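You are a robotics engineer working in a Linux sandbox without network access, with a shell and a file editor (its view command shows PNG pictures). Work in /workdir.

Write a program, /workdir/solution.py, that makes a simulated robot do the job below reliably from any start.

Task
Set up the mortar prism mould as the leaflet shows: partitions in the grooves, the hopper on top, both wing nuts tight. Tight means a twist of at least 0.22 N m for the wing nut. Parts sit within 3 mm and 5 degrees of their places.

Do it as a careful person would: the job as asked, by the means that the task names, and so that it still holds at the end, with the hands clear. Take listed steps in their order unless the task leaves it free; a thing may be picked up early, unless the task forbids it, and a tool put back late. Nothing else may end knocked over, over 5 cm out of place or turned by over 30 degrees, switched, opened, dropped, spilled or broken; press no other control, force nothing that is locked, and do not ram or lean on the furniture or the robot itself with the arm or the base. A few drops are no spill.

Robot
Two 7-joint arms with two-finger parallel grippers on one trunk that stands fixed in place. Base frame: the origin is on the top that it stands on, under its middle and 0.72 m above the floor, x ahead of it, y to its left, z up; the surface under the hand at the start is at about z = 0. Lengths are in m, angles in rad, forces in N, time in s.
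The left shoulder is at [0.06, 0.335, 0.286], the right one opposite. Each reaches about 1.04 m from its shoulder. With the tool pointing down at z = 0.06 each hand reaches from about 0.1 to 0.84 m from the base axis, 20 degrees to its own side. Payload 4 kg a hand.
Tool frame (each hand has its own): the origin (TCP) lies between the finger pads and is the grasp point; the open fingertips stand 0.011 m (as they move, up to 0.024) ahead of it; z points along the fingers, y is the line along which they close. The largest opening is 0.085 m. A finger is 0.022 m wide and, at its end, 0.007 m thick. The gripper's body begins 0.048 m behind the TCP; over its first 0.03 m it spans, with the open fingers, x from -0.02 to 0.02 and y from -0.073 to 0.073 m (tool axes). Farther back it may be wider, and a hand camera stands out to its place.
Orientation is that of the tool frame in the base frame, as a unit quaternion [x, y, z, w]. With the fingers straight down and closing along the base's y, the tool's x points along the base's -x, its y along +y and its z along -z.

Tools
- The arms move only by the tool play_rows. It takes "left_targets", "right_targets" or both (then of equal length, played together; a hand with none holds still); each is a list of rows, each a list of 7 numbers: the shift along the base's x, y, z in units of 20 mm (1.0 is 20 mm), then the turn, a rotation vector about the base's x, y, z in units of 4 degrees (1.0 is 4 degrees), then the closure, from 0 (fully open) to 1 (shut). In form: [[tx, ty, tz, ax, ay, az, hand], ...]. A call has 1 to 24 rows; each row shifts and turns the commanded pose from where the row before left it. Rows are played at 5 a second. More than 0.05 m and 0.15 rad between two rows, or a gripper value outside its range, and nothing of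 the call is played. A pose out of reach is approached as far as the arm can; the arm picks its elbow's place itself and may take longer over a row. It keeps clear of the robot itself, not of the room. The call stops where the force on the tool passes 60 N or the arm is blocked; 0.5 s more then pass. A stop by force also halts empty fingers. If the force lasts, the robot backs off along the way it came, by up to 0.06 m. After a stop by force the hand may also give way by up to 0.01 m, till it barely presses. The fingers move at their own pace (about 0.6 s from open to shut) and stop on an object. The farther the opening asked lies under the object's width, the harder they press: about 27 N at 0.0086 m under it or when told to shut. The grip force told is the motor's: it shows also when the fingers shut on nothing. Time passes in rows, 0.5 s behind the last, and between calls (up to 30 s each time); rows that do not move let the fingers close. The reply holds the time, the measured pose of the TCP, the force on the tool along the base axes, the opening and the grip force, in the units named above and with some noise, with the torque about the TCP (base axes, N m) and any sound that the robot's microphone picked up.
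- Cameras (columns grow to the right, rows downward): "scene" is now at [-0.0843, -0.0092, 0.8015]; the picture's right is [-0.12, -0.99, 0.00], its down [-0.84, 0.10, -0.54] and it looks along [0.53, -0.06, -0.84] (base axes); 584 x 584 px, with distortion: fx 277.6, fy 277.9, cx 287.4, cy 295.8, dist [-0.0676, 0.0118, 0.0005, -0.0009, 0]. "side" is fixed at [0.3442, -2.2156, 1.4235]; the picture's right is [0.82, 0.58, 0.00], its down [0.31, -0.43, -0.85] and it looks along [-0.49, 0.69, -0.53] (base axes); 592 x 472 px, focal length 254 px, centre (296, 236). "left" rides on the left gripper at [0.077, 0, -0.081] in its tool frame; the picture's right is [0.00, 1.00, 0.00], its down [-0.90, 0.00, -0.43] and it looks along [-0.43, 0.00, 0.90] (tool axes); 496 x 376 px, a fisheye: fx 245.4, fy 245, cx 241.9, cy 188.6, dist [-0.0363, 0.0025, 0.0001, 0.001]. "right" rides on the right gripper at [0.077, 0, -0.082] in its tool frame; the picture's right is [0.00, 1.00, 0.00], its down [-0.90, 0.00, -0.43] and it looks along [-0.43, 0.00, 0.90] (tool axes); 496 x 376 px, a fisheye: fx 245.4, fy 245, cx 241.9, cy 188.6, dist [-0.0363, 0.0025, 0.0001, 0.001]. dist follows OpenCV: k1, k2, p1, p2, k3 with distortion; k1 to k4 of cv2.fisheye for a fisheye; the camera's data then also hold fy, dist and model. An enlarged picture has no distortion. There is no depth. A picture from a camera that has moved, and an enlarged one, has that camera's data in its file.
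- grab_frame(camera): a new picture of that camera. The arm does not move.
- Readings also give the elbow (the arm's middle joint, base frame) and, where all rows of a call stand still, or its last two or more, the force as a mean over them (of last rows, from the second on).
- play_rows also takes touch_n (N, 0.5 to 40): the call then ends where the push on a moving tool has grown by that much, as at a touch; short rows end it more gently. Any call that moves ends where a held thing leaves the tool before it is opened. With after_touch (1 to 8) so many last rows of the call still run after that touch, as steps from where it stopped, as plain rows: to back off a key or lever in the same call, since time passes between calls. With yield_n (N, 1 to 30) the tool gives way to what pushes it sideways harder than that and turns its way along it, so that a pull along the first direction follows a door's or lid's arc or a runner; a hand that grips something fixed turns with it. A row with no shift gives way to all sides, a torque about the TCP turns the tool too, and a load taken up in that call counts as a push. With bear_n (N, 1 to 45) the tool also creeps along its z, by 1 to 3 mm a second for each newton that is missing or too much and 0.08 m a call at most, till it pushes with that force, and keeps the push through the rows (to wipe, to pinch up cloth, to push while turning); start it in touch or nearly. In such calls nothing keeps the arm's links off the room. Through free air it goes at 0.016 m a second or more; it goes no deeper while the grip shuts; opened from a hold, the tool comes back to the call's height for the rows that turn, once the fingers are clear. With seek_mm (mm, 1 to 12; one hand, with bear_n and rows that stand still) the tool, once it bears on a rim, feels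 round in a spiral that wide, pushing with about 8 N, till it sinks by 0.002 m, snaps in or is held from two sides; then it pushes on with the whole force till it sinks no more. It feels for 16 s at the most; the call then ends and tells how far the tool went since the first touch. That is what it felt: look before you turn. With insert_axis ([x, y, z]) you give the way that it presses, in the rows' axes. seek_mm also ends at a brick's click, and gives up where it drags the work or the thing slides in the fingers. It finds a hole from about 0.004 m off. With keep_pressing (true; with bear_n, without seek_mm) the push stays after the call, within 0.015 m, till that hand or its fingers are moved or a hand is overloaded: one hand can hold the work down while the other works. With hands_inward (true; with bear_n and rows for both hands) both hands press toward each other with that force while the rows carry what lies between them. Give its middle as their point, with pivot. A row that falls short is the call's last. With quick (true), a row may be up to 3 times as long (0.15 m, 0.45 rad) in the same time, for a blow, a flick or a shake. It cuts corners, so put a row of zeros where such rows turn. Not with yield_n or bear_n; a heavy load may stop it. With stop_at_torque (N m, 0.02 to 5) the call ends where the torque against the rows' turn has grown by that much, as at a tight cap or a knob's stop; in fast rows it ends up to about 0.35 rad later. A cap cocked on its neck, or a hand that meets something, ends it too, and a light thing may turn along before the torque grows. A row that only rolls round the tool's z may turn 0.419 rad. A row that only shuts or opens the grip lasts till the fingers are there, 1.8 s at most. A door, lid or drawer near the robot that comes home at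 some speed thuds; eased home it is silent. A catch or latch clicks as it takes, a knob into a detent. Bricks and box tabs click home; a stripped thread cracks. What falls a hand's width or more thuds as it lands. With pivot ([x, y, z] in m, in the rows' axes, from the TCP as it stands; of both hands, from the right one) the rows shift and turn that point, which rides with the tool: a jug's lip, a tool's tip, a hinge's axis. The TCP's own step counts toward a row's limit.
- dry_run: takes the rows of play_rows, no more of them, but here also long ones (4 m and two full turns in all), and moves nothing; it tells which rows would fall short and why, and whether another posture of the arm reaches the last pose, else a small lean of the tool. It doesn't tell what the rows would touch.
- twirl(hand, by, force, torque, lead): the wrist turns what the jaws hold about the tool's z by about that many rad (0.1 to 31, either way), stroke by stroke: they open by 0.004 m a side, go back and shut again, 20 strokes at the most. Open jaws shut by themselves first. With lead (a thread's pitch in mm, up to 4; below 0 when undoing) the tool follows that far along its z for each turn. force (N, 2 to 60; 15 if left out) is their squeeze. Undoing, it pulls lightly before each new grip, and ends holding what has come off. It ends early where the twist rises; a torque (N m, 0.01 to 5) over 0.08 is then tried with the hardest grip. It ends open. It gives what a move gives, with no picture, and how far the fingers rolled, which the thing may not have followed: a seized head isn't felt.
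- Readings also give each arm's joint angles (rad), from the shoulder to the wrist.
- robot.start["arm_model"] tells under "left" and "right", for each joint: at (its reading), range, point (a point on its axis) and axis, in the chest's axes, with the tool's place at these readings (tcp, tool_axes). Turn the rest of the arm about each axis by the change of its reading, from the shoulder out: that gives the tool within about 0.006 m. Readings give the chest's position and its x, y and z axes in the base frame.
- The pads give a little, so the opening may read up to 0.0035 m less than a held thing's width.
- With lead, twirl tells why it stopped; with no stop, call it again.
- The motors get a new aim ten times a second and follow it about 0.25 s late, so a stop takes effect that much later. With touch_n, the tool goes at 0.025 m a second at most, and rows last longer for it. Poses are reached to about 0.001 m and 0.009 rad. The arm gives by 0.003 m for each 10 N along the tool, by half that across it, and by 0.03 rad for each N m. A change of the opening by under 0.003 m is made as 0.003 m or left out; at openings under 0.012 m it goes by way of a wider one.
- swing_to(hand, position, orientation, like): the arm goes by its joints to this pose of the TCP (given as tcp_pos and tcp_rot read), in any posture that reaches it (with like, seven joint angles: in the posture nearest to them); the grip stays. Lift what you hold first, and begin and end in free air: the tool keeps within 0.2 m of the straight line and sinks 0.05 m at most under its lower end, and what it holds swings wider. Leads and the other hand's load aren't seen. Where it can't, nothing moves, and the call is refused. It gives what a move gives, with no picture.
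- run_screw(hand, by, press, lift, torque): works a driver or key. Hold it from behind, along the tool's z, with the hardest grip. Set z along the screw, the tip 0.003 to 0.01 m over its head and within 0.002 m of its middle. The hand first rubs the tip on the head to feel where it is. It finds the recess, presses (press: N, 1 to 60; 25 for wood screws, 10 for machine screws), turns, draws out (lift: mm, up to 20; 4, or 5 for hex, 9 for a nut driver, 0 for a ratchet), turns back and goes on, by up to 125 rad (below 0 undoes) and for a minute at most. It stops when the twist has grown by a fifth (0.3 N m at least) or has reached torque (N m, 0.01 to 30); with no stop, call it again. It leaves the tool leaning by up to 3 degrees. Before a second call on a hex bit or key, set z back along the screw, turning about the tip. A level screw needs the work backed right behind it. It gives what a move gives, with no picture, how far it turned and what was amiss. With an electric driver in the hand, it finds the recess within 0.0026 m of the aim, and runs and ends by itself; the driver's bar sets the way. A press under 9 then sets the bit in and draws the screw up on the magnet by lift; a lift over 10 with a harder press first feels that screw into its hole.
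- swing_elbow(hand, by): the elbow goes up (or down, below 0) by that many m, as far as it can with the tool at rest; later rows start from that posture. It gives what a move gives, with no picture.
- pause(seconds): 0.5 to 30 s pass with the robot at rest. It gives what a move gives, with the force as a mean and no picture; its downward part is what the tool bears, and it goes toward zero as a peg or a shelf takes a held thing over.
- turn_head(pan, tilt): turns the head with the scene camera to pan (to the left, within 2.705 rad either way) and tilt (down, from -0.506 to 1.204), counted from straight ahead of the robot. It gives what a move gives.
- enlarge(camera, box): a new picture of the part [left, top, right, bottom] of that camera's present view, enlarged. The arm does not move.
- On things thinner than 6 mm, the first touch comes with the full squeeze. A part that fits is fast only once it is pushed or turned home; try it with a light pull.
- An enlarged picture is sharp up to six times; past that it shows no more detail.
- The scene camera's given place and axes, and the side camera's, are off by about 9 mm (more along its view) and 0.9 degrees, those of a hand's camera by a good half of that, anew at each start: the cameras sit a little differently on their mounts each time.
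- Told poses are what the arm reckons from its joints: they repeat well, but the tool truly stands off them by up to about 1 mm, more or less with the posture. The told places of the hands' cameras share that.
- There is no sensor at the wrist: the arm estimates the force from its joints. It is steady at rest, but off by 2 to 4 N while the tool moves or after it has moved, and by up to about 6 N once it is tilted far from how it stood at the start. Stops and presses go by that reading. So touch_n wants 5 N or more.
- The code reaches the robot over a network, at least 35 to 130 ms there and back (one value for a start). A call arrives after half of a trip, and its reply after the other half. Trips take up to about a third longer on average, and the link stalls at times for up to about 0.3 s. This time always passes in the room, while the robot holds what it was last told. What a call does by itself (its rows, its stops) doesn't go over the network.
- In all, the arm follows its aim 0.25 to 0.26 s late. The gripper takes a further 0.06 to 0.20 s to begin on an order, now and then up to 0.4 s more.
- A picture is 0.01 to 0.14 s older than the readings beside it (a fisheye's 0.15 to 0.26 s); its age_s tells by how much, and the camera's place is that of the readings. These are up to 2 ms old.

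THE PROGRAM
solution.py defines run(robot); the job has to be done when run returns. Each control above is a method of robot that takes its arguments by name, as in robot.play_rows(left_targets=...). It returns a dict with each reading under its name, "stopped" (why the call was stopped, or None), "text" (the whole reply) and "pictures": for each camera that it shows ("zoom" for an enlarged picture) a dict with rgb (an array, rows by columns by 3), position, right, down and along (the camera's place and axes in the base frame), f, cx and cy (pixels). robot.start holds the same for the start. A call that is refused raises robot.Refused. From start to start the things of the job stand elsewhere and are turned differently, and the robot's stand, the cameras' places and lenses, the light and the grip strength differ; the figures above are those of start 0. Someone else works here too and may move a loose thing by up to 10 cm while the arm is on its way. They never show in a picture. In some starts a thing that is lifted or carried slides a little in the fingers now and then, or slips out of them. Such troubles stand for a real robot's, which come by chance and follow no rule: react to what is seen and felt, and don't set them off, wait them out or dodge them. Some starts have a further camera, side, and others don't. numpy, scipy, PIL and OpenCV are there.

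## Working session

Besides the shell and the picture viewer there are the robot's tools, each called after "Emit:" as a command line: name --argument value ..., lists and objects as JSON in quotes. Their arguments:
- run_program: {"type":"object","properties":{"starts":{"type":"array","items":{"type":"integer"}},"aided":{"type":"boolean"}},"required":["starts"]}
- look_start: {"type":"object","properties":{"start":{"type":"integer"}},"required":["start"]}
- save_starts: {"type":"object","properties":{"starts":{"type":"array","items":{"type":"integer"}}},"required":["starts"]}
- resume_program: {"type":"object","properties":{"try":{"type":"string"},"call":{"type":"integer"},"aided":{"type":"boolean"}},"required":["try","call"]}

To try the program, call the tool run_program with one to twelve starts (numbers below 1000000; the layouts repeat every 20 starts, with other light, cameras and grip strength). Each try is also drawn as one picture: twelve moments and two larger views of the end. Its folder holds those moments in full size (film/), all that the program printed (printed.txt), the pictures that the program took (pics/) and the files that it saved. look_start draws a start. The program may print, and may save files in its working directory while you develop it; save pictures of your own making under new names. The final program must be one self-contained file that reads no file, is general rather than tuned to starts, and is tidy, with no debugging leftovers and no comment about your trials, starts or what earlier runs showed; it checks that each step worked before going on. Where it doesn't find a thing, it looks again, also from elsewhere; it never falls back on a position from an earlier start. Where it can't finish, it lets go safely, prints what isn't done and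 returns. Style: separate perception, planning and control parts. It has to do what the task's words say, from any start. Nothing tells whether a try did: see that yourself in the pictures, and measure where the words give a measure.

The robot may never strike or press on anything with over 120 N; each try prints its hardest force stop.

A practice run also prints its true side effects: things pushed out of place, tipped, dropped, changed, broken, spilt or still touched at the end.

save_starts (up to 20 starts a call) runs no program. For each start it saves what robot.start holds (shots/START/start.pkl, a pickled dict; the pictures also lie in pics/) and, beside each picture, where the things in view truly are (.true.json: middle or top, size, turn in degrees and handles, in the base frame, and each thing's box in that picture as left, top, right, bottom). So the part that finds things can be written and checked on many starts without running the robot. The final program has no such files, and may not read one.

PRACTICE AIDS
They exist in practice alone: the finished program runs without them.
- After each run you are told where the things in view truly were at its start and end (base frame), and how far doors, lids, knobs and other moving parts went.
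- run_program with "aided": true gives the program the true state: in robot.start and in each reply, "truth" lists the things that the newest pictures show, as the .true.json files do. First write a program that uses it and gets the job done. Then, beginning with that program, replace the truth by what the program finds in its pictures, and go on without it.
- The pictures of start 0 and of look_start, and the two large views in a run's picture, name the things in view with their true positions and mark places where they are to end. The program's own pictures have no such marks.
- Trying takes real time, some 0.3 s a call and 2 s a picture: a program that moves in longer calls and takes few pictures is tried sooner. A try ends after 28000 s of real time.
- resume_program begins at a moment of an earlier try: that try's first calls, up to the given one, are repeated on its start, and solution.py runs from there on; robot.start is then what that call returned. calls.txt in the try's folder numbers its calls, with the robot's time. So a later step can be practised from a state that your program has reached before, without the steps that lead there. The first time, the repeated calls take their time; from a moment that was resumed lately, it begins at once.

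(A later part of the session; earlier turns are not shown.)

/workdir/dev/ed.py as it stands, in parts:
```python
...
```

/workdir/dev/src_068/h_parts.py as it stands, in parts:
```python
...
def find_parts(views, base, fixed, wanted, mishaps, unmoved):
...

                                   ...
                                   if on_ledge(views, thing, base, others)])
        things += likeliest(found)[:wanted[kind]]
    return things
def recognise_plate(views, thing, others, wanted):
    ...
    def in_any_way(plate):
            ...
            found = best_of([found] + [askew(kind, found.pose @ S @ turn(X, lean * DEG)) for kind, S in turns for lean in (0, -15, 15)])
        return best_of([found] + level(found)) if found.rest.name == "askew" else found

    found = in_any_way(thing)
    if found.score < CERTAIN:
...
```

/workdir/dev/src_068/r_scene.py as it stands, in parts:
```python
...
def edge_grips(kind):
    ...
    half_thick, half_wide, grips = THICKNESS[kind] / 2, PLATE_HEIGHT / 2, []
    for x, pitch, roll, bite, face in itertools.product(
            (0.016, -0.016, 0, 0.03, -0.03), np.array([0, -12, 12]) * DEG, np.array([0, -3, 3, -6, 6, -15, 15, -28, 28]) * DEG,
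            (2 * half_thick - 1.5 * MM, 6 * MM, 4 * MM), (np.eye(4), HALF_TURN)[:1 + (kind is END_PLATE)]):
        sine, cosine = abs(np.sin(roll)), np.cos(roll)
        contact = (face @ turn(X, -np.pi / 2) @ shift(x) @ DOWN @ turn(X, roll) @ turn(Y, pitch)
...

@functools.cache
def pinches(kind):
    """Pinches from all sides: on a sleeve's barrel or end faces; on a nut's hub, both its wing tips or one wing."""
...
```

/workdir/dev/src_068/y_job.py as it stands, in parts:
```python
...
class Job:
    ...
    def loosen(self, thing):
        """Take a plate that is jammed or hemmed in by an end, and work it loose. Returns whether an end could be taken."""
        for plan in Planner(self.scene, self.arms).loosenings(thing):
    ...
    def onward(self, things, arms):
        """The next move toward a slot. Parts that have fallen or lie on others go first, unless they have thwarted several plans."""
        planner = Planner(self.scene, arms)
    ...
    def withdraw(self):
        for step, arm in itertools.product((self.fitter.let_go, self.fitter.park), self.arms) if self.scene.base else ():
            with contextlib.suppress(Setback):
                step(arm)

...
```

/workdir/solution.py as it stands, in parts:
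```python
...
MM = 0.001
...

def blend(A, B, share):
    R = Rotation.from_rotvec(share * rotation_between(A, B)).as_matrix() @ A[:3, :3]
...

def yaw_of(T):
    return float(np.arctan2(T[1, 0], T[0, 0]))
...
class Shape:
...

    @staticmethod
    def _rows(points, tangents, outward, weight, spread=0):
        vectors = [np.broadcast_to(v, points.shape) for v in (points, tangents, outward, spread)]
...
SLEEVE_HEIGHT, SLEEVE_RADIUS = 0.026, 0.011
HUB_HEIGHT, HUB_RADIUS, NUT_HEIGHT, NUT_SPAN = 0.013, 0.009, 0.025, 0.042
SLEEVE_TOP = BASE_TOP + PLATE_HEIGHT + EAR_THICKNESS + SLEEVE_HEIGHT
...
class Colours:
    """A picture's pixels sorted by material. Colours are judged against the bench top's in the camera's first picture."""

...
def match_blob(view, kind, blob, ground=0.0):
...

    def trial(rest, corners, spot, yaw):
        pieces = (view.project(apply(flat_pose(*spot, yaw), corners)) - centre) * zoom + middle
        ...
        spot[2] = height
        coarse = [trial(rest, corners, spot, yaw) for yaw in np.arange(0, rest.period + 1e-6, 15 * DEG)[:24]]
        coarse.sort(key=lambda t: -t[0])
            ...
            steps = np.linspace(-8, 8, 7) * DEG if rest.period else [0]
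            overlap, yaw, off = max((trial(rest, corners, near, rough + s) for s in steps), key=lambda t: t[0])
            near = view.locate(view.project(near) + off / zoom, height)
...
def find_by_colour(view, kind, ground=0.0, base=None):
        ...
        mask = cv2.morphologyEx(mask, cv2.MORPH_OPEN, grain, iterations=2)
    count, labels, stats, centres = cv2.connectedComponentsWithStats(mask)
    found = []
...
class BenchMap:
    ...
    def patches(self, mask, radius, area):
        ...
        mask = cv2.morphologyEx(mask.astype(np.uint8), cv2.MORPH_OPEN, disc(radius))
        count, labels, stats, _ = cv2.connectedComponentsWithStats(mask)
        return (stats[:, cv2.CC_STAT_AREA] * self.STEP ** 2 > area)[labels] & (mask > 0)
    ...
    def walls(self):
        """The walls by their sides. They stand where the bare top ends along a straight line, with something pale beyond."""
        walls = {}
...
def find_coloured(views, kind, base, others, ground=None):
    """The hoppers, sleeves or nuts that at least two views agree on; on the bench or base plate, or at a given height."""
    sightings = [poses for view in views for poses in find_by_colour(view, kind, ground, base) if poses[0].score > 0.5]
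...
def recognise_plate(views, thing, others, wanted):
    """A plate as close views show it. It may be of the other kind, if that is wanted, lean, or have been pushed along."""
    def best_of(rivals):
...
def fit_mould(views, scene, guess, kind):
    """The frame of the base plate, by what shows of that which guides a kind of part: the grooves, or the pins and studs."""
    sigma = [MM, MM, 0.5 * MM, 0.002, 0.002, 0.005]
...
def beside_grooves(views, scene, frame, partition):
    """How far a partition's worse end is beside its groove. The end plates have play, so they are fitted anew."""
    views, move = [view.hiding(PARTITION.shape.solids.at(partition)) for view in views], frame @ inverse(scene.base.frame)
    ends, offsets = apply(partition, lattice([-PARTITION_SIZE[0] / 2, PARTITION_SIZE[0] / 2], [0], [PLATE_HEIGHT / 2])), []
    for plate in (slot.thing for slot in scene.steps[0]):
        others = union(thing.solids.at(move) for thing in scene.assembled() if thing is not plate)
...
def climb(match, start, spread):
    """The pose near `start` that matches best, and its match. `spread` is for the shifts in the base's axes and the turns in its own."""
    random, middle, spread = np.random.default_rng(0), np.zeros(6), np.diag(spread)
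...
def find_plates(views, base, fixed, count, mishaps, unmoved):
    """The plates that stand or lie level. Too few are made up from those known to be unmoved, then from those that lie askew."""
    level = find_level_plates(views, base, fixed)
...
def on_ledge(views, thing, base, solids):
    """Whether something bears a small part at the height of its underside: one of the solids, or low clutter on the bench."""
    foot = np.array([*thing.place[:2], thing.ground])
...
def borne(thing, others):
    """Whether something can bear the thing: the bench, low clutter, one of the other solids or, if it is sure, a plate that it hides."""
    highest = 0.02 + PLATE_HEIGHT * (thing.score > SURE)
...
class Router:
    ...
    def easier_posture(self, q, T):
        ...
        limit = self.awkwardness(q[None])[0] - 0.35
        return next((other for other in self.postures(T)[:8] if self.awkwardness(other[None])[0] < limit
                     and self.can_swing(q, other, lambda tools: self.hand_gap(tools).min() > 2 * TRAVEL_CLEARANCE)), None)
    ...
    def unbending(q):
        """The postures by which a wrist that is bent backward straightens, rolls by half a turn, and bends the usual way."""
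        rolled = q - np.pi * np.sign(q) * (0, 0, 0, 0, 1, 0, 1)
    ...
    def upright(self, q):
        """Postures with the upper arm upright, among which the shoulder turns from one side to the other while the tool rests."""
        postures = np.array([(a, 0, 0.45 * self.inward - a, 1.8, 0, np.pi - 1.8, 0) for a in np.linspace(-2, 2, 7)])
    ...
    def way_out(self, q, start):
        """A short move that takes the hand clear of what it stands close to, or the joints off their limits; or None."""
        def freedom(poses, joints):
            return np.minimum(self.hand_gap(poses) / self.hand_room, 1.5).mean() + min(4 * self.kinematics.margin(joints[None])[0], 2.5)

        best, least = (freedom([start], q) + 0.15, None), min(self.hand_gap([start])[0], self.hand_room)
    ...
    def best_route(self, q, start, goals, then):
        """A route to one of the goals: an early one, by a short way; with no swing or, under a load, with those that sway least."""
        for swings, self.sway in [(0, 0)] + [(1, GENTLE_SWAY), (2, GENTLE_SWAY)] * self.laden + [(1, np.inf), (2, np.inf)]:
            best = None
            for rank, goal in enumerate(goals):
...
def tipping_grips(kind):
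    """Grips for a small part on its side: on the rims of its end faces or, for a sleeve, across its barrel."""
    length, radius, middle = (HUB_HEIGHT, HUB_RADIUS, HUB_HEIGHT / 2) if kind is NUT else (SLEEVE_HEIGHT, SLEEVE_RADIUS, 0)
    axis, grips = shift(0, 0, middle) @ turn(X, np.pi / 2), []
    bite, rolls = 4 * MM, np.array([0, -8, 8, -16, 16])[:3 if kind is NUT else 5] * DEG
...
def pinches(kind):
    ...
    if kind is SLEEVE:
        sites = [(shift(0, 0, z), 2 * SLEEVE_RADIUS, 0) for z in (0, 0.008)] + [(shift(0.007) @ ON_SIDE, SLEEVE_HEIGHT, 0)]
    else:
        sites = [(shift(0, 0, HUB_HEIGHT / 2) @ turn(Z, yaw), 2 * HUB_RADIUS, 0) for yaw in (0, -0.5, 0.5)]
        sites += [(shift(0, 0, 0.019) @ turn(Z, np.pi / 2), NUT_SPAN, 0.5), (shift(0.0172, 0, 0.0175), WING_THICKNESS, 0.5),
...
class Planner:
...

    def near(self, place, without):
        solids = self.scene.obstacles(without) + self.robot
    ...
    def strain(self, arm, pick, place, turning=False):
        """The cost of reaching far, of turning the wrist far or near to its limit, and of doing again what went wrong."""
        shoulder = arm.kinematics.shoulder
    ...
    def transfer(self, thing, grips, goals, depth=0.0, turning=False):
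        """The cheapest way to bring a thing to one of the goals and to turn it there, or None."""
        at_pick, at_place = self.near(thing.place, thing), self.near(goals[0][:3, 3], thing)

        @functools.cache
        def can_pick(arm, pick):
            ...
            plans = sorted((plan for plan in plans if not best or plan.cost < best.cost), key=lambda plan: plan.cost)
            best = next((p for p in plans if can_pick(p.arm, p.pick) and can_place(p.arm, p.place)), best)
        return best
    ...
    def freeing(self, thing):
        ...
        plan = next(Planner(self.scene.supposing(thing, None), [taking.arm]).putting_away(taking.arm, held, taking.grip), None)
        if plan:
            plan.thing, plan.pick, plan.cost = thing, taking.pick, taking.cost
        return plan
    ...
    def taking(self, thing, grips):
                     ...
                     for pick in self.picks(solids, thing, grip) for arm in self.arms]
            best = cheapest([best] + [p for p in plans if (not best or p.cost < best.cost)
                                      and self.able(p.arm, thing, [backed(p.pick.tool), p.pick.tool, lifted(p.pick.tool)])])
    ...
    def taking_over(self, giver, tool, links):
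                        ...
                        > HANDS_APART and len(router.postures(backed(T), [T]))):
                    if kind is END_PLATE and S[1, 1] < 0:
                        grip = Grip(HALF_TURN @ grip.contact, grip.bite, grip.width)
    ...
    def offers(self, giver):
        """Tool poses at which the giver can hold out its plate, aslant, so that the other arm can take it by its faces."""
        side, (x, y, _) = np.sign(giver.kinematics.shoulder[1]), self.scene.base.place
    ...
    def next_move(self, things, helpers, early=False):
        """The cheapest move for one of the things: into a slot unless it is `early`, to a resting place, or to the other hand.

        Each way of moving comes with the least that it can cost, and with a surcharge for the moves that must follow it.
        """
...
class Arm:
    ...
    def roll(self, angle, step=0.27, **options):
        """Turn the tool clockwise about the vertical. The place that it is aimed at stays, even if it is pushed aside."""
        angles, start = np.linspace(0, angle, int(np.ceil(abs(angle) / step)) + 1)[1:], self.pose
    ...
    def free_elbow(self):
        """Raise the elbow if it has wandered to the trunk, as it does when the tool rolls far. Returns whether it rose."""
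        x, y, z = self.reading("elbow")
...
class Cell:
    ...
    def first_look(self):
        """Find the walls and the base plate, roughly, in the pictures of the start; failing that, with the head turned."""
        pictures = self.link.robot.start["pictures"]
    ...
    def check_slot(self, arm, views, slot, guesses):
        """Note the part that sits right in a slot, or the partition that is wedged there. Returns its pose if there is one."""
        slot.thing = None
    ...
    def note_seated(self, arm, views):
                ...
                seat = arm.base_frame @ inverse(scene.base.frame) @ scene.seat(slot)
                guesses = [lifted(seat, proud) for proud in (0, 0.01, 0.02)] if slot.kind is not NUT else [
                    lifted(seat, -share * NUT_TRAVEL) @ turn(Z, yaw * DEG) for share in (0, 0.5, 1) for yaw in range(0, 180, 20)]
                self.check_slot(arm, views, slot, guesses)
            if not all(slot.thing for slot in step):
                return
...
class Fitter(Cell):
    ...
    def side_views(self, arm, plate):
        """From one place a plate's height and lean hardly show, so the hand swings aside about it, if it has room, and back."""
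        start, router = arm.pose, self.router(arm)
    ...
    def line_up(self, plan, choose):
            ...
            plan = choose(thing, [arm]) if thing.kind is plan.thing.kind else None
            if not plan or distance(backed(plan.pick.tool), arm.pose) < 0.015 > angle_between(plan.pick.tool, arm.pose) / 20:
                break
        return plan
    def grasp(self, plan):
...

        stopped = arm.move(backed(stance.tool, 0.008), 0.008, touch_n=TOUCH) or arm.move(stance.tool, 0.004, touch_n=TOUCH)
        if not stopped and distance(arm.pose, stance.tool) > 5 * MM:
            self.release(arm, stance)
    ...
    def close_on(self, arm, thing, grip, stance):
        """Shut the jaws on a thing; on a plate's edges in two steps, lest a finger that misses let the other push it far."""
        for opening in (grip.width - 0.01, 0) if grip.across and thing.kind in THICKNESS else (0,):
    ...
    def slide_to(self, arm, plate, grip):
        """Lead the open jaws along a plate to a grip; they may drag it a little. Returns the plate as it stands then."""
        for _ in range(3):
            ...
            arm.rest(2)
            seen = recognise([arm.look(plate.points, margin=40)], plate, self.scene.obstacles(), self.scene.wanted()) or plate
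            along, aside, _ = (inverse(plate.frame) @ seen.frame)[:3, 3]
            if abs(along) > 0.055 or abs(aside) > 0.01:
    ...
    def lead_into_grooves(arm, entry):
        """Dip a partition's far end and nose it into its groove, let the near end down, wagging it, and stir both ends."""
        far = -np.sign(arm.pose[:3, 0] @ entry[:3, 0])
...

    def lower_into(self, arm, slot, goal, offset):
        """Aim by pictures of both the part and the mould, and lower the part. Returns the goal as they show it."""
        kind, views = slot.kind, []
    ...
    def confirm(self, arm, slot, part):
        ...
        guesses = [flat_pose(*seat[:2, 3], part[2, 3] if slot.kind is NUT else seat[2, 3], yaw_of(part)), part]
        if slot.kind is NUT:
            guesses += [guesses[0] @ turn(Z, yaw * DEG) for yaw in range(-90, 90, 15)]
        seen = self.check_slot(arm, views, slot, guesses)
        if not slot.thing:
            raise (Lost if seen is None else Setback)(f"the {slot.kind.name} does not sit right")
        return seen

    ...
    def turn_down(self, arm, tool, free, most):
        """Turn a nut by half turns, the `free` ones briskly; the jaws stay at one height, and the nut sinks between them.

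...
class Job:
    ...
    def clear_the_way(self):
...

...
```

```bash
cd /workdir/dev; cp ../solution.py /tmp/before_wrap.py; python3 - <<'E'
from ed import *
D=[('f',"A picture's pixels sorted by material. Colours are judged against the bench top's in the camera's first picture.","A picture's pixels sorted by material. Colours are judged against the bench top's, as first seen."),
('g',"The walls by their sides. They stand where the bare top ends along a straight line, with something pale beyond.","The walls by their sides: where the bare top ends along a straight line, with something pale beyond."),
('h',"The hoppers, sleeves or nuts that at least two views agree on; on the bench or base plate, or at a given height.","The hoppers, sleeves or nuts that two views agree on; on the bench or base plate, or at a given height."),
('h',"A plate as close views show it. It may be of the other kind, if that is wanted, lean, or have been pushed along.","A plate as close views show it. It may be of another kind that is wanted, lean, or have been pushed along."),
('h',"The frame of the base plate, by what shows of that which guides a kind of part: the grooves, or the pins and studs.","The frame of the base plate, fitted to what guides a kind of part: the grooves, or the pins and studs."),
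('i',"The pose near `start` that matches best, and its match. `spread` is for the shifts in the base's axes and the turns in its own.","The best match near `start`, and its pose. `spread` is for shifts in the base's axes and turns in its own."),
('i',"The plates that stand or lie level. Too few are made up from those known to be unmoved, then from those that lie askew.","The plates that stand or lie level; if they are too few, also the unmoved ones, then those that lie askew."),
('i',"Whether something bears a small part at the height of its underside: one of the solids, or low clutter on the bench.","Whether one of the solids, or low clutter on the bench, bears a small part at the height of its underside."),
('i',"Whether something can bear the thing: the bench, low clutter, one of the other solids or, if it is sure, a plate that it hides.","Whether the bench, low clutter, another solid or (for a sure thing) a plate that it hides can bear it."),
('q',"The postures by which a wrist that is bent backward straightens, rolls by half a turn, and bends the usual way.","The postures by which a wrist that is bent backward straightens, rolls over, and bends the usual way."),
('q',"Postures with the upper arm upright, among which the shoulder turns from one side to the other while the tool rests.","Postures with the upper arm upright, among which the shoulder changes sides while the tool rests."),
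('q',"A short move that takes the hand clear of what it stands close to, or the joints off their limits; or None.","A short move that takes the hand clear of what is close, or the joints off their limits; or None."),
('q',"A route to one of the goals: an early one, by a short way; with no swing or, under a load, with those that sway least.","A short route to an early one of the goals; with no swing or, under a load, with those that sway least."),
('s',"The cost of reaching far, of turning the wrist far or near to its limit, and of doing again what went wrong.","The cost of reaching far, of turning the wrist far or near its limit, and of repeating what went wrong."),
('s',"Tool poses at which the giver can hold out its plate, aslant, so that the other arm can take it by its faces.","Tool poses at which the giver holds out its plate, aslant, so that the other arm can take its faces."),
('s',"The cheapest move for one of the things: into a slot unless it is `early`, to a resting place, or to the other hand.","The cheapest move for one of the things: into a slot (unless `early`), to a resting place or another hand."),
('s',"Each way of moving comes with the least that it can cost, and with a surcharge for the moves that must follow it.","Each way of moving comes with the least that it can cost, and a surcharge for the moves that must follow it."),
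('t',"Turn the tool clockwise about the vertical. The place that it is aimed at stays, even if it is pushed aside.","Turn the tool clockwise about the vertical. The place aimed at stays, even if the tool is pushed aside."),
('t',"Raise the elbow if it has wandered to the trunk, as it does when the tool rolls far. Returns whether it rose.","Raise the elbow if it has wandered to the trunk, as when the tool rolls far. Returns whether it rose."),
('v',"Find the walls and the base plate, roughly, in the pictures of the start; failing that, with the head turned.","Find the walls and the base plate, roughly, in the first pictures; failing that, with the head turned."),
('v',"Note the part that sits right in a slot, or the partition that is wedged there. Returns its pose if there is one.","Note the part that sits right in a slot, or the partition wedged there. Returns its pose, or None."),
('w',"From one place a plate's height and lean hardly show, so the hand swings aside about it, if it has room, and back.","One view hardly shows a plate's height and lean, so the hand swings aside, if it has room, and back."),
('w',"Shut the jaws on a thing; on a plate's edges in two steps, lest a finger that misses let the other push it far.","Shut the jaws on a thing; on a plate's edges in two steps, lest one finger miss and the other push it."),
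('w',"Lead the open jaws along a plate to a grip; they may drag it a little. Returns the plate as it stands then.","Lead the open jaws along a plate to a grip; they may drag it. Returns the plate as it stands then."),
('w',"Dip a partition's far end and nose it into its groove, let the near end down, wagging it, and stir both ends.","Nose a partition's dipped far end into its groove, let the near end down, wagging, and stir both ends."),
('w',"Turn a nut by half turns, the `free` ones briskly; the jaws stay at one height, and the nut sinks between them.","Turn a nut by half turns, the `free` ones briskly; it sinks between the jaws, which keep their height."),
('y',"Take a plate that is jammed or hemmed in by an end, and work it loose. Returns whether an end could be taken.","Take a jammed or hemmed-in plate by an end, and work it loose. Returns whether an end could be taken."),
('y',"The next move toward a slot. Parts that have fallen or lie on others go first, unless they have thwarted several plans.","The next move toward a slot. Parts that have fallen or lie on others go first, unless plans keep failing."),
]
for f,a,b in D: sub(f,a,b)
cut('a','def blend(','def yaw_of','')
sub('d','HUB_HEIGHT, HUB_RADIUS, NUT_HEIGHT, NUT_SPAN = 0.013, 0.009, 0.025, 0.042','HUB_HEIGHT, HUB_RADIUS, NUT_SPAN = 0.013, 0.009, 0.042')
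sub('g','count, labels, stats, centres = cv2','_, labels, stats, centres = cv2')
sub('g','count, labels, stats, _ = cv2','_, labels, stats, _ = cv2')
sub('g','def trial(rest, corners','def trial(corners'); sub('g','[trial(rest, corners','[trial(corners'); sub('g','(trial(rest, corners','(trial(corners')
sub('h','''    views, move = [view.hiding(PARTITION.shape.solids.at(partition)) for view in views], frame @ inverse(scene.base.frame)
    ends, offsets = apply(partition, lattice([-PARTITION_SIZE[0] / 2, PARTITION_SIZE[0] / 2], [0], [PLATE_HEIGHT / 2])), []
''','''    views = [view.hiding(PARTITION.shape.solids.at(partition)) for view in views]
    ends = apply(partition, lattice([-PARTITION_SIZE[0] / 2, PARTITION_SIZE[0] / 2], [0], [PLATE_HEIGHT / 2]))
    move, offsets = frame @ inverse(scene.base.frame), []
''')
sub('w','''            seen = recognise([arm.look(plate.points, margin=40)], plate, self.scene.obstacles(), self.scene.wanted()) or plate
''','''            view, its_kind = arm.look(plate.points, margin=40), {kind: kind is plate.kind for kind in PARTS}
            seen = recognise([view], plate, self.scene.obstacles(), its_kind) or plate
''')
sub('w','''            if not plan or distance(backed(plan.pick.tool), arm.pose) < 0.015 > angle_between(plan.pick.tool, arm.pose) / 20:
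''','''            if not plan or (distance(backed(plan.pick.tool), arm.pose) < 0.015
                            and angle_between(plan.pick.tool, arm.pose) < 0.3):
''')
sub('w','''        stopped = arm.move(backed(stance.tool, 0.008), 0.008, touch_n=TOUCH) or arm.move(stance.tool, 0.004, touch_n=TOUCH)
''','''        stopped = (arm.move(backed(stance.tool, 0.008), 0.008, touch_n=TOUCH)
                   or arm.move(stance.tool, 0.004, touch_n=TOUCH))
''')
sub('q','''        for swings, self.sway in [(0, 0)] + [(1, GENTLE_SWAY), (2, GENTLE_SWAY)] * self.laden + [(1, np.inf), (2, np.inf)]:
''','''        gentle = [(1, GENTLE_SWAY), (2, GENTLE_SWAY)] if self.laden else []
        for swings, self.sway in [(0, 0), *gentle, (1, np.inf), (2, np.inf)]:
''')
sub('q','''            return np.minimum(self.hand_gap(poses) / self.hand_room, 1.5).mean() + min(4 * self.kinematics.margin(joints[None])[0], 2.5)
''','''            return (np.minimum(self.hand_gap(poses) / self.hand_room, 1.5).mean()
                    + min(4 * self.kinematics.margin(joints[None])[0], 2.5))
''')
sub('r','''    length, radius, middle = (HUB_HEIGHT, HUB_RADIUS, HUB_HEIGHT / 2) if kind is NUT else (SLEEVE_HEIGHT, SLEEVE_RADIUS, 0)
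''','''    length, radius = (HUB_HEIGHT, HUB_RADIUS) if kind is NUT else (SLEEVE_HEIGHT, SLEEVE_RADIUS)
    middle = HUB_HEIGHT / 2 if kind is NUT else 0
''')
sub('r','''        sites = [(shift(0, 0, z), 2 * SLEEVE_RADIUS, 0) for z in (0, 0.008)] + [(shift(0.007) @ ON_SIDE, SLEEVE_HEIGHT, 0)]
''','''        sites = [(shift(0, 0, z), 2 * SLEEVE_RADIUS, 0) for z in (0, 0.008)]
        sites += [(shift(0.007) @ ON_SIDE, SLEEVE_HEIGHT, 0)]
''')
sub('y','''        for step, arm in itertools.product((self.fitter.let_go, self.fitter.park), self.arms) if self.scene.base else ():
            with contextlib.suppress(Setback):
''','''        steps = (self.fitter.let_go, self.fitter.park) if self.scene.base else ()
        for step, arm in itertools.product(steps, self.arms):
            with contextlib.suppress(Setback, *FAILED_FITS):
''')
E
sed -n 1,12p src/y_job.py; sed -n 98,140p src/y_job.py
```

```text
# ======================================================================
# The job
# ======================================================================

MOST_MOVES, MOST_IDLE_MOVES, MOST_SETBACKS_IN_A_ROW = 120, 7, 10


class Job:
    """Follows the leaflet step by step, and takes up a step again where it went wrong."""

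            self.surveyed = True
            return self.clear_the_way()
        if all(slot.thing for slot in self.scene.slots):
            return self.tighten()
        kind = self.scene.open_slots()[0].kind
        return self.move([thing for thing in self.scene.things if thing.kind is kind], self.onward)

    def work(self):
        """Advance till the job is done or setbacks pile up. Where moves lead nowhere, the bench is surveyed anew."""
        setbacks = idle_moves = 0
        for _ in range(MOST_MOVES):
            progress = self.scene.progress()
            try:
                self.advance()
            except Setback as setback:
                say('SETBACK', repr(setback))
                print(f"Setback: {setback}.")
                self.surveyed &= not isinstance(setback, Lost)
                setbacks += 1
            idle_moves += 1
            if self.scene.progress() > progress:
                setbacks = idle_moves = 0
            if idle_moves == MOST_IDLE_MOVES or not self.surveyed:
                self.surveyed, idle_moves = False, 0
            if not self.scene.open_slots() or setbacks >= MOST_SETBACKS_IN_A_ROW:
                return

    def withdraw(self):
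        steps = (self.fitter.let_go, self.fitter.park) if self.scene.base else ()
        for step, arm in itertools.product(steps, self.arms):
            with contextlib.suppress(Setback, *FAILED_FITS):
                step(arm)

    def report(self):
        missing = [f"{slot.kind.name} not {'tight' if slot.thing else 'in place'}" for slot in self.scene.slots if not slot.done]
        print(f"Not done: {', '.join(missing)}." if missing else "The mould is set up and both wing nuts are tight.")


def run(robot):
    job = Job(robot)
    job.work()
    job.withdraw()
    job.report()
```

```bash
cd /workdir/dev; python3 - <<'E'
from ed import *
sub('y','''MOST_SETBACKS_IN_A_ROW = 120, 7, 10
''','''MOST_SETBACKS_IN_A_ROW = 120, 7, 10
FAILED_FITS = ValueError, IndexError, cv2.error  # what a fit raises where the pictures give it nothing to work on
''')
sub('y','''            except Setback as setback:
''','''            except (Setback, *FAILED_FITS) as setback:
''')
sub('y','''isinstance(setback, Lost)
                setbacks''','''isinstance(setback, (Lost, *FAILED_FITS))
                setbacks''')
E
cat > wrapl.py <<'E'
import glob,tokenize,io,ast
def cands(src):
    """for each line: list of (col, depth, prio, align)"""
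    out={};stack=[];prev=None
    for t in tokenize.generate_tokens(io.StringIO(src).readline):
        if t.type in (tokenize.NL,tokenize.COMMENT): continue
        if stack and prev and prev.end[0]==t.start[0]:
            pr=None
            if t.string in('for','if') and t.type==tokenize.NAME: pr=0
            elif t.string in('and','or'): pr=0.5
            elif prev.string==',' : pr=1
            elif t.string in '+-' and t.start[1]>prev.end[1] and prev.string not in(',','(','[','='): pr=1.5
            if pr is not None: out.setdefault(t.start[0],[]).append((t.start[1],len(stack),pr,stack[-1]))
        if t.type==tokenize.OP and t.string in '([{': stack.append(t.end[1])
        if t.type==tokenize.OP and t.string in ')]}': stack.pop()
        prev=t
    return out
for f in sorted(glob.glob('src/*.py')):
    src=open(f).read(); before=ast.dump(ast.parse(src))
    skip=set()
    while True:
        L=src.split('\n'); C=cands(src)
        todo=[i for i,l in enumerate(L) if len(l)>120 and l not in skip and not l.strip().startswith(('say(','truth(','predicted('))]
        if not todo: break
        i=todo[0]; l=L[i]
        ok=[c for c in C.get(i+1,[]) if c[0]<=121 and c[3]+len(l)-c[0]<=120]
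        if not ok: skip.add(l); print('MANUAL',f,i+1,l); continue
        c=min(ok,key=lambda c:(c[1],c[2],abs(c[0]-85) if c[2] else c[0] if c[0]>45 else 200))
        L[i:i+1]=[l[:c[0]].rstrip(),' '*c[3]+l[c[0]:]]
        print(L[i]);print(L[i+1])
        src='\n'.join(L)
    assert ast.dump(ast.parse(src))==before
    open(f,'w').write(src)
E
python3 wrapl.py
```

```text
            frame, start, end = self.boundary(self.bare, self.seen & ~self.bare,
                                              np.arange(side - 15, side + 15, 0.25) * DEG)
            found = apart(found
                          + [thing for ground in LEDGES for thing in find_coloured(views, kind, base, others, ground)
        fits = [rival.fitted(views, 0.01, others).fitted(views, 0.003, others)
                for rival in rivals if wanted[rival.kind]]
        return max(fits,
                   key=lambda fit: fit.score + 0.03 * (fit.kind is thing.kind) - 0.08 * (fit.rest.name == "askew"))
            found = best_of([found] + [askew(kind, found.pose @ S @ turn(X, lean * DEG))
                                       for kind, S in turns for lean in (0, -15, 15)])
        pushed = best_of(Thing(thing.kind, thing.rest, thing.frame @ shift(along * MM), 0, thing.ground)
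                         for along in range(-60, 61, 12))
        near = [poses for poses in find_by_colour(views[-1], kind, thing.ground)
                if distance(poses[0].frame, frame) < 0.03]
        starts = [lifted(pads, -sunk * MM) @ turn(Y, angle * DEG)
                  for angle in (-5, 5, -10, 10, -15, 15) for sunk in (-4, 0, 5)]
    best = max(fits, key=lambda fit: fit.support * min(fit.count / (0.7 * fits[0].count + 1), 1)
               - 4 * distance(fit.pose, pads))
        fit = fit_shape(views, END_PLATE.shape, move @ plate.pose,
                        [MM, MM, 0.3 * MM, 0.01, 0.002, 0.005], 0.002, others)
    fit = max((fit_shape(views, kind.shape, guess, sigma, 0.003, others) for guess in guesses),
              key=lambda fit: fit.support)
        weights = np.repeat(np.dstack([bright ^ np.roll(bright, -1, axis=1), 3 * bright, bright]),
                            (6, 2, 4), axis=2) * shows
    fits = [askew(kind, part @ S).fitted(views, 0.005, others)
            for score, part in peaks[:4] if score > peaks[0][0] - 0.15
                found += [fit_askew(near, kind, starts, [0.012, 0.012, 0.012, 0.15, 0.12, 0.1], others)
                          for kind in THICKNESS]
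    missed = [Thing(plate.kind, plate.rest, plate.frame, SURE, plate.ground)
              for plate in unmoved if overlap(plate, taken) < 0.2]
    return plate.rest.name == "flat" and (plate.place[2] > plate.ground + plate.rest.height + 3 * MM
                                          or tilt_of(plate.frame) > 0.08)
    starts = [moved(thing.frame, (eye - thing.place) * height / eye[2])
              for thing, eye in sightings for height in (0.01, 0.05, 0.09)]
        return fit_askew(nearest_views(views, starts[0][:3, 3], 6), HOPPER, starts,
                         [0.02, 0.02, 0.02, 0.25, 0.2, 0.15], others)
        order = np.argsort(self.awkwardness(q) - 20 * gap
                           - 2 * np.minimum(self.kinematics.margin(trail).min(axis=1), 0.6))
                     and self.can_swing(q, other, lambda tools: self.hand_gap(tools).min() > 2 * TRAVEL_CLEARANCE)),
                    None)
        ways = [np.array([start, *via, end]) * (1, 1, 0)
                for count in range(3) for via in itertools.permutations(corners, count)]
            (0.016, -0.016, 0, 0.03, -0.03), np.array([0, -12, 12]) * DEG,
                                                        np.array([0, -3, 3, -6, 6, -15, 15, -28, 28]) * DEG,
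        grips += [Grip(contact @ side, bite, length, abs(pitch) / 20 + (kind is SLEEVE), rolls)
                  for side in (np.eye(4), HALF_TURN)]
        grips += [Grip(contact @ side, 0.010, 2 * radius, abs(lean - 12) / 30, rolls)
                  for side in (np.eye(4), HALF_TURN)]
        sites += [(shift(0, 0, 0.019) @ turn(Z, np.pi / 2), NUT_SPAN, 0.5),
                  (shift(0.0172, 0, 0.0175), WING_THICKNESS, 0.5),
    grips = [Pinch(site @ turn(Y, angle * DEG) @ side @ shift(aside), bite, width,
                   cost + 100 * (abs(aside) + 0.01 - bite))
    return [grip for grip in grips
            if body_gap(kind.shape.solids, gripper_spheres(grip.width + 3 * MM), [grip.tool])[0] > -0.2 * MM]
        seats = np.array([scene.seat(slot)[:3, 3]
                          for slot in scene.vacant(thing.kind)[:1] if thing.kind is not PARTITION]
        reach = {arm: np.linalg.norm((spots - arm.kinematics.shoulder)[:, :2], axis=1)
                 for arm in (self.arms[0], self.arms[0].other)}
        plan = next(Planner(self.scene.supposing(thing, None), [taking.arm]).putting_away(taking.arm,
                                                                                          held, taking.grip), None)
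                plans = [Transfer(arm, thing, None, start, end,
                                  10 * length + lean / 30 + self.strain(arm, tool, end.tool))
        return cheapest(p for p in plans
                        if self.able(p.arm, None, [backed(p.pick.tool), p.pick.tool, *stroke(p.pick.tool)]))
            plans = [Transfer(arm, thing, grip, pick, None,
                              grip.cost + pick.cost / 2 + self.strain(arm, pick.tool, pick.tool))
                                      and self.able(p.arm, thing,
                                                    [backed(p.pick.tool), p.pick.tool, lifted(p.pick.tool)])])
        plans = [self.taking(thing, [grip for grip in end_grips(thing.kind) if grip.contact[0, 3] * side > 0])
                 for side in (-1, 1)]
        return sorted(filter(None, plans),
                      key=lambda plan: plan.cost - 600 * self.scene.bareness(plan.pick.tool[:3, 3]))
                if (T[2, 2] < -0.4
                    and sphere_gap(carried(hand, [T, backed(T, 0.03)]), hand.radii, jaws.centres, jaws.radii).min()
                    return Transfer(taker, standing(kind, T @ inverse(grip.tool)),
                                    grip, Stance(T, opening, backed), None, grip.cost)
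MANUAL src/v_survey.py 145                     lifted(seat, -share * NUT_TRAVEL) @ turn(Z, yaw * DEG) for share in (0, 0.5, 1) for yaw in range(0, 180, 20)]
        found = recognise([*views, arm.look(thing.points, margin=25)], thing,
                          self.scene.obstacles(thing), self.scene.wanted())
                 for height, aside in ((0.14, 0), (0.19, 0), (0.16, 0.07), (0.19, 0.12))
                 for yaw in np.arange(8) * np.pi / 4]
        goals.sort(key=lambda T: solids.hide(thing.points, (T @ arm.lens_in_tool)[:3, 3]).mean()
                   + distance(T, thing.frame))
        arm.play([tool(0, a, 8, 0, far * (a - b) / (PARTITION_SIZE[0] / MM * DEG)) for a, b in zip(far_end, near_end)]
                 + level)
            if not Planner(self.scene.when_due(thing.kind),
                           self.arms).graspable(thing, 2.5) and self.aside([thing], self.arms):
        missing = [f"{slot.kind.name} not {'tight' if slot.thing else 'in place'}"
                   for slot in self.scene.slots if not slot.done]
```

```bash
cd /workdir/dev; grep -n -A3 "found = apart(found" src/h_parts.py; grep -n -B1 -A3 "0.016, -0.016, 0, 0.03" src/r_scene.py; python3 - <<'E'
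from ed import *
cut('h','            found = apart(found\n','        things += likeliest','''            perched = [thing for ground in LEDGES for thing in find_coloured(views, kind, base, others, ground)]
            found = apart(found + [thing for thing in perched if on_ledge(views, thing, base, others)])
''')
cut('r','''    for x, pitch, roll, bite, face in itertools.product(''','        sine, cosine =','''    places = 0.016, -0.016, 0, 0.03, -0.03
    pitches, rolls = np.array([0, -12, 12]) * DEG, np.array([0, -3, 3, -6, 6, -15, 15, -28, 28]) * DEG
    bites, faces = (2 * half_thick - 1.5 * MM, 6 * MM, 4 * MM), (np.eye(4), HALF_TURN)[:1 + (kind is END_PLATE)]
    for x, pitch, roll, bite, face in itertools.product(places, pitches, rolls, bites, faces):
''')
cut('q','''        return next((other for other in self.postures(T)[:8]''','''    @staticmethod
    def unbending''','''
        def clear(tools):
            return self.hand_gap(tools).min() > 2 * TRAVEL_CLEARANCE

        return next((other for other in self.postures(T)[:8]
                     if self.awkwardness(other[None])[0] < limit and self.can_swing(q, other, clear)), None)

''')
cut('s','''        plan = next(Planner(self.scene.supposing(thing, None)''','        if plan:\n            plan.thing','''        then = Planner(self.scene.supposing(thing, None), [taking.arm])
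        plan = next(then.putting_away(taking.arm, held, taking.grip), None)
''')
cut('s','''            best = cheapest([best] + [p for p in plans if (not best''','        return best\n\n    def loosenings','''            plans = [plan for plan in plans if not best or plan.cost < best.cost]
            best = cheapest([best] + [plan for plan in plans if self.can_pick(plan.arm, thing, plan.pick)])
''')
cut('s','''        @functools.cache
        def can_pick''','''        @functools.cache
        def can_place''','''        can_pick = functools.cache(self.can_pick)

''')
sub('s','can_pick(p.arm, p.pick)','can_pick(p.arm, thing, p.pick)')
sub('s','''        at_pick, at_place = self.near(thing.place, thing), self.near(goals[0][:3, 3], thing)

''','''        at_pick, at_place = self.near(thing.place, thing), self.near(goals[0][:3, 3], thing)
''')
sub('s','''    def near(self, place, without):''','''    def can_pick(self, arm, thing, pick):
        return self.able(arm, thing, [backed(pick.tool), pick.tool, lifted(pick.tool)])

    def near(self, place, without):''')
cut('s','''                if (T[2, 2] < -0.4
''','''                    if kind is END_PLATE and S[1, 1]''','''                gap = sphere_gap(carried(hand, [T, backed(T, 0.03)]), hand.radii, jaws.centres, jaws.radii).min()
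                if T[2, 2] < -0.4 and gap > HANDS_APART and len(router.postures(backed(T), [T])):
''')
cut('v','''                guesses = [lifted(seat, proud)''','''                self.check_slot(arm, views, slot, guesses)
            if not all''','''                if slot.kind is NUT:
                    guesses = [lifted(seat, -share * NUT_TRAVEL) @ turn(Z, yaw * DEG)
                               for share in (0, 0.5, 1) for yaw in range(0, 180, 20)]
                else:
                    guesses = [lifted(seat, proud) for proud in (0, 0.01, 0.02)]
''')
cut('y','''            if not Planner(self.scene.when_due(thing.kind),''','''                self.move([thing], self.aside)''','''            later = Planner(self.scene.when_due(thing.kind), self.arms)
            if not later.graspable(thing, 2.5) and self.aside([thing], self.arms):
''')
cut('w','''        arm.play([tool(0, a, 8, 0, far''','''
    def lower_into''','''        wags = far * (far_end - near_end) / (PARTITION_SIZE[0] / MM * DEG)
        arm.play([tool(0, aside, 8, 0, wag) for aside, wag in zip(far_end, wags)] + level)
''')
E
./final.sh; awk 'length>120' ../solution.py; python3 - <<'E'
import ast,difflib
def norm(f):
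    t=ast.parse(open(f).read())
    for n in ast.walk(t):
        if isinstance(n,(ast.FunctionDef,ast.ClassDef)) and ast.get_docstring(n): n.body=n.body[1:] or [ast.Pass()]
    return ast.unparse(t).split('\n')
for l in difflib.unified_diff(norm('/tmp/before_wrap.py'),norm('/workdir/solution.py'),n=0,lineterm=''):
    if not l.startswith('@@'): print(l[:260])
E
```

```text
152:            found = apart(found
153-                          + [thing for ground in LEDGES for thing in find_coloured(views, kind, base, others, ground)
154-                                   if on_ledge(views, thing, base, others)])
155-        things += likeliest(found)[:wanted[kind]]
201-    for x, pitch, roll, bite, face in itertools.product(
202:            (0.016, -0.016, 0, 0.03, -0.03), np.array([0, -12, 12]) * DEG,
203-                                                        np.array([0, -3, 3, -6, 6, -15, 15, -28, 28]) * DEG,
204-            (2 * half_thick - 1.5 * MM, 6 * MM, 4 * MM), (np.eye(4), HALF_TURN)[:1 + (kind is END_PLATE)]):
205-        sine, cosine = abs(np.sin(roll)), np.cos(roll)
3380 ../solution.py
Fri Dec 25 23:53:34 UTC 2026
--- 
+++ 
-
-def blend(A, B, share):
-    R = Rotation.from_rotvec(share * rotation_between(A, B)).as_matrix() @ A[:3, :3]
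-    return pose(A[:3, 3] + share * (B[:3, 3] - A[:3, 3]), R)
-HUB_HEIGHT, HUB_RADIUS, NUT_HEIGHT, NUT_SPAN = (0.013, 0.009, 0.025, 0.042)
+HUB_HEIGHT, HUB_RADIUS, NUT_SPAN = (0.013, 0.009, 0.042)
-    def trial(rest, corners, spot, yaw):
+    def trial(corners, spot, yaw):
-        coarse = [trial(rest, corners, spot, yaw) for yaw in np.arange(0, rest.period + 1e-06, 15 * DEG)[:24]]
+        coarse = [trial(corners, spot, yaw) for yaw in np.arange(0, rest.period + 1e-06, 15 * DEG)[:24]]
-            overlap, yaw, off = max((trial(rest, corners, near, rough + s) for s in steps), key=lambda t: t[0])
+            overlap, yaw, off = max((trial(corners, near, rough + s) for s in steps), key=lambda t: t[0])
-    count, labels, stats, centres = cv2.connectedComponentsWithStats(mask)
+    _, labels, stats, centres = cv2.connectedComponentsWithStats(mask)
-        count, labels, stats, _ = cv2.connectedComponentsWithStats(mask)
+        _, labels, stats, _ = cv2.connectedComponentsWithStats(mask)
-            found = apart(found + [thing for ground in LEDGES for thing in find_coloured(views, kind, base, others, ground) if on_ledge(views, thing, base, others)])
+            perched = [thing for ground in LEDGES for thing in find_coloured(views, kind, base, others, ground)]
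+            found = apart(found + [thing for thing in perched if on_ledge(views, thing, base, others)])
-    views, move = ([view.hiding(PARTITION.shape.solids.at(partition)) for view in views], frame @ inverse(scene.base.frame))
-    ends, offsets = (apply(partition, lattice([-PARTITION_SIZE[0] / 2, PARTITION_SIZE[0] / 2], [0], [PLATE_HEIGHT / 2])), [])
+    views = [view.hiding(PARTITION.shape.solids.at(partition)) for view in views]
+    ends = apply(partition, lattice([-PARTITION_SIZE[0] / 2, PARTITION_SIZE[0] / 2], [0], [PLATE_HEIGHT / 2]))
+    move, offsets = (frame @ inverse(scene.base.frame), [])
-        return next((other for other in self.postures(T)[:8] if self.awkwardness(other[None])[0] < limit and self.can_swing(q, other, lambda tools: self.hand_gap(tools).min() > 2 * TRAVEL_CLEARANCE)), None)
+
+        def clear(tools):
+            return self.hand_gap(tools).min() > 2 * TRAVEL_CLEARANCE
+        return next((other for other in self.postures(T)[:8] if self.awkwardness(other[None])[0] < limit and self.can_swing(q, other, clear)), None)
-        for swings, self.sway in [(0, 0)] + [(1, GENTLE_SWAY), (2, GENTLE_SWAY)] * self.laden + [(1, np.inf), (2, np.inf)]:
+        gentle = [(1, GENTLE_SWAY), (2, GENTLE_SWAY)] if self.laden else []
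+        for swings, self.sway in [(0, 0), *gentle, (1, np.inf), (2, np.inf)]:
-    for x, pitch, roll, bite, face in itertools.product((0.016, -0.016, 0, 0.03, -0.03), np.array([0, -12, 12]) * DEG, np.array([0, -3, 3, -6, 6, -15, 15, -28, 28]) * DEG, (2 * half_thick - 1.5 * MM, 6 * MM, 4 * MM), (np.eye(4), HALF_TURN)[:1 + (kind is END_P
+    places = (0.016, -0.016, 0, 0.03, -0.03)
+    pitches, rolls = (np.array([0, -12, 12]) * DEG, np.array([0, -3, 3, -6, 6, -15, 15, -28, 28]) * DEG)
+    bites, faces = ((2 * half_thick - 1.5 * MM, 6 * MM, 4 * MM), (np.eye(4), HALF_TURN)[:1 + (kind is END_PLATE)])
+    for x, pitch, roll, bite, face in itertools.product(places, pitches, rolls, bites, faces):
-    length, radius, middle = (HUB_HEIGHT, HUB_RADIUS, HUB_HEIGHT / 2) if kind is NUT else (SLEEVE_HEIGHT, SLEEVE_RADIUS, 0)
+    length, radius = (HUB_HEIGHT, HUB_RADIUS) if kind is NUT else (SLEEVE_HEIGHT, SLEEVE_RADIUS)
+    middle = HUB_HEIGHT / 2 if kind is NUT else 0
-        sites = [(shift(0, 0, z), 2 * SLEEVE_RADIUS, 0) for z in (0, 0.008)] + [(shift(0.007) @ ON_SIDE, SLEEVE_HEIGHT, 0)]
+        sites = [(shift(0, 0, z), 2 * SLEEVE_RADIUS, 0) for z in (0, 0.008)]
+        sites += [(shift(0.007) @ ON_SIDE, SLEEVE_HEIGHT, 0)]
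+    def can_pick(self, arm, thing, pick):
+        return self.able(arm, thing, [backed(pick.tool), pick.tool, lifted(pick.tool)])
+
-
-        @functools.cache
-        def can_pick(arm, pick):
-            return self.able(arm, thing, [backed(pick.tool), pick.tool, lifted(pick.tool)])
+        can_pick = functools.cache(self.can_pick)
-            best = next((p for p in plans if can_pick(p.arm, p.pick) and can_place(p.arm, p.place)), best)
+            best = next((p for p in plans if can_pick(p.arm, thing, p.pick) and can_place(p.arm, p.place)), best)
-        plan = next(Planner(self.scene.supposing(thing, None), [taking.arm]).putting_away(taking.arm, held, taking.grip), None)
+        then = Planner(self.scene.supposing(thing, None), [taking.arm])
+        plan = next(then.putting_away(taking.arm, held, taking.grip), None)
-            best = cheapest([best] + [p for p in plans if (not best or p.cost < best.cost) and self.able(p.arm, thing, [backed(p.pick.tool), p.pick.tool, lifted(p.pick.tool)])])
+            plans = [plan for plan in plans if not best or plan.cost < best.cost]
+            best = cheapest([best] + [plan for plan in plans if self.can_pick(plan.arm, thing, plan.pick)])
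-                if T[2, 2] < -0.4 and sphere_gap(carried(hand, [T, backed(T, 0.03)]), hand.radii, jaws.centres, jaws.radii).min() > HANDS_APART and len(router.postures(backed(T), [T])):
+                gap = sphere_gap(carried(hand, [T, backed(T, 0.03)]), hand.radii, jaws.centres, jaws.radii).min()
+                if T[2, 2] < -0.4 and gap > HANDS_APART and len(router.postures(backed(T), [T])):
-                guesses = [lifted(seat, proud) for proud in (0, 0.01, 0.02)] if slot.kind is not NUT else [lifted(seat, -share * NUT_TRAVEL) @ turn(Z, yaw * DEG) for share in (0, 0.5, 1) for yaw in range(0, 180, 20)]
+                if slot.kind is NUT:
+                    guesses = [lifted(seat, -share * NUT_TRAVEL) @ turn(Z, yaw * DEG) for share in (0, 0.5, 1) for yaw in range(0, 180, 20)]
+                else:
+                    guesses = [lifted(seat, proud) for proud in (0, 0.01, 0.02)]
-            if not plan or distance(backed(plan.pick.tool), arm.pose) < 0.015 > angle_between(plan.pick.tool, arm.pose) / 20:
+            if not plan or (distance(backed(plan.pick.tool), arm.pose) < 0.015 and angle_between(plan.pick.tool, arm.pose) < 0.3):
-            seen = recognise([arm.look(plate.points, margin=40)], plate, self.scene.obstacles(), self.scene.wanted()) or plate
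+            view, its_kind = (arm.look(plate.points, margin=40), {kind: kind is plate.kind for kind in PARTS})
+            seen = recognise([view], plate, self.scene.obstacles(), its_kind) or plate
-        arm.play([tool(0, a, 8, 0, far * (a - b) / (PARTITION_SIZE[0] / MM * DEG)) for a, b in zip(far_end, near_end)] + level)
+        wags = far * (far_end - near_end) / (PARTITION_SIZE[0] / MM * DEG)
+        arm.play([tool(0, aside, 8, 0, wag) for aside, wag in zip(far_end, wags)] + level)
+FAILED_FITS = (ValueError, IndexError, cv2.error)
-            if not Planner(self.scene.when_due(thing.kind), self.arms).graspable(thing, 2.5) and self.aside([thing], self.arms):
+            later = Planner(self.scene.when_due(thing.kind), self.arms)
+            if not later.graspable(thing, 2.5) and self.aside([thing], self.arms):
-            except Setback as setback:
+            except (Setback, *FAILED_FITS) as setback:
-                self.surveyed &= not isinstance(setback, Lost)
+                self.surveyed &= not isinstance(setback, (Lost, *FAILED_FITS))
-        for step, arm in itertools.product((self.fitter.let_go, self.fitter.park), self.arms) if self.scene.base else ():
-            with contextlib.suppress(Setback):
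+        steps = (self.fitter.let_go, self.fitter.park) if self.scene.base else ()
+        for step, arm in itertools.product(steps, self.arms):
+            with contextlib.suppress(Setback, *FAILED_FITS):
```

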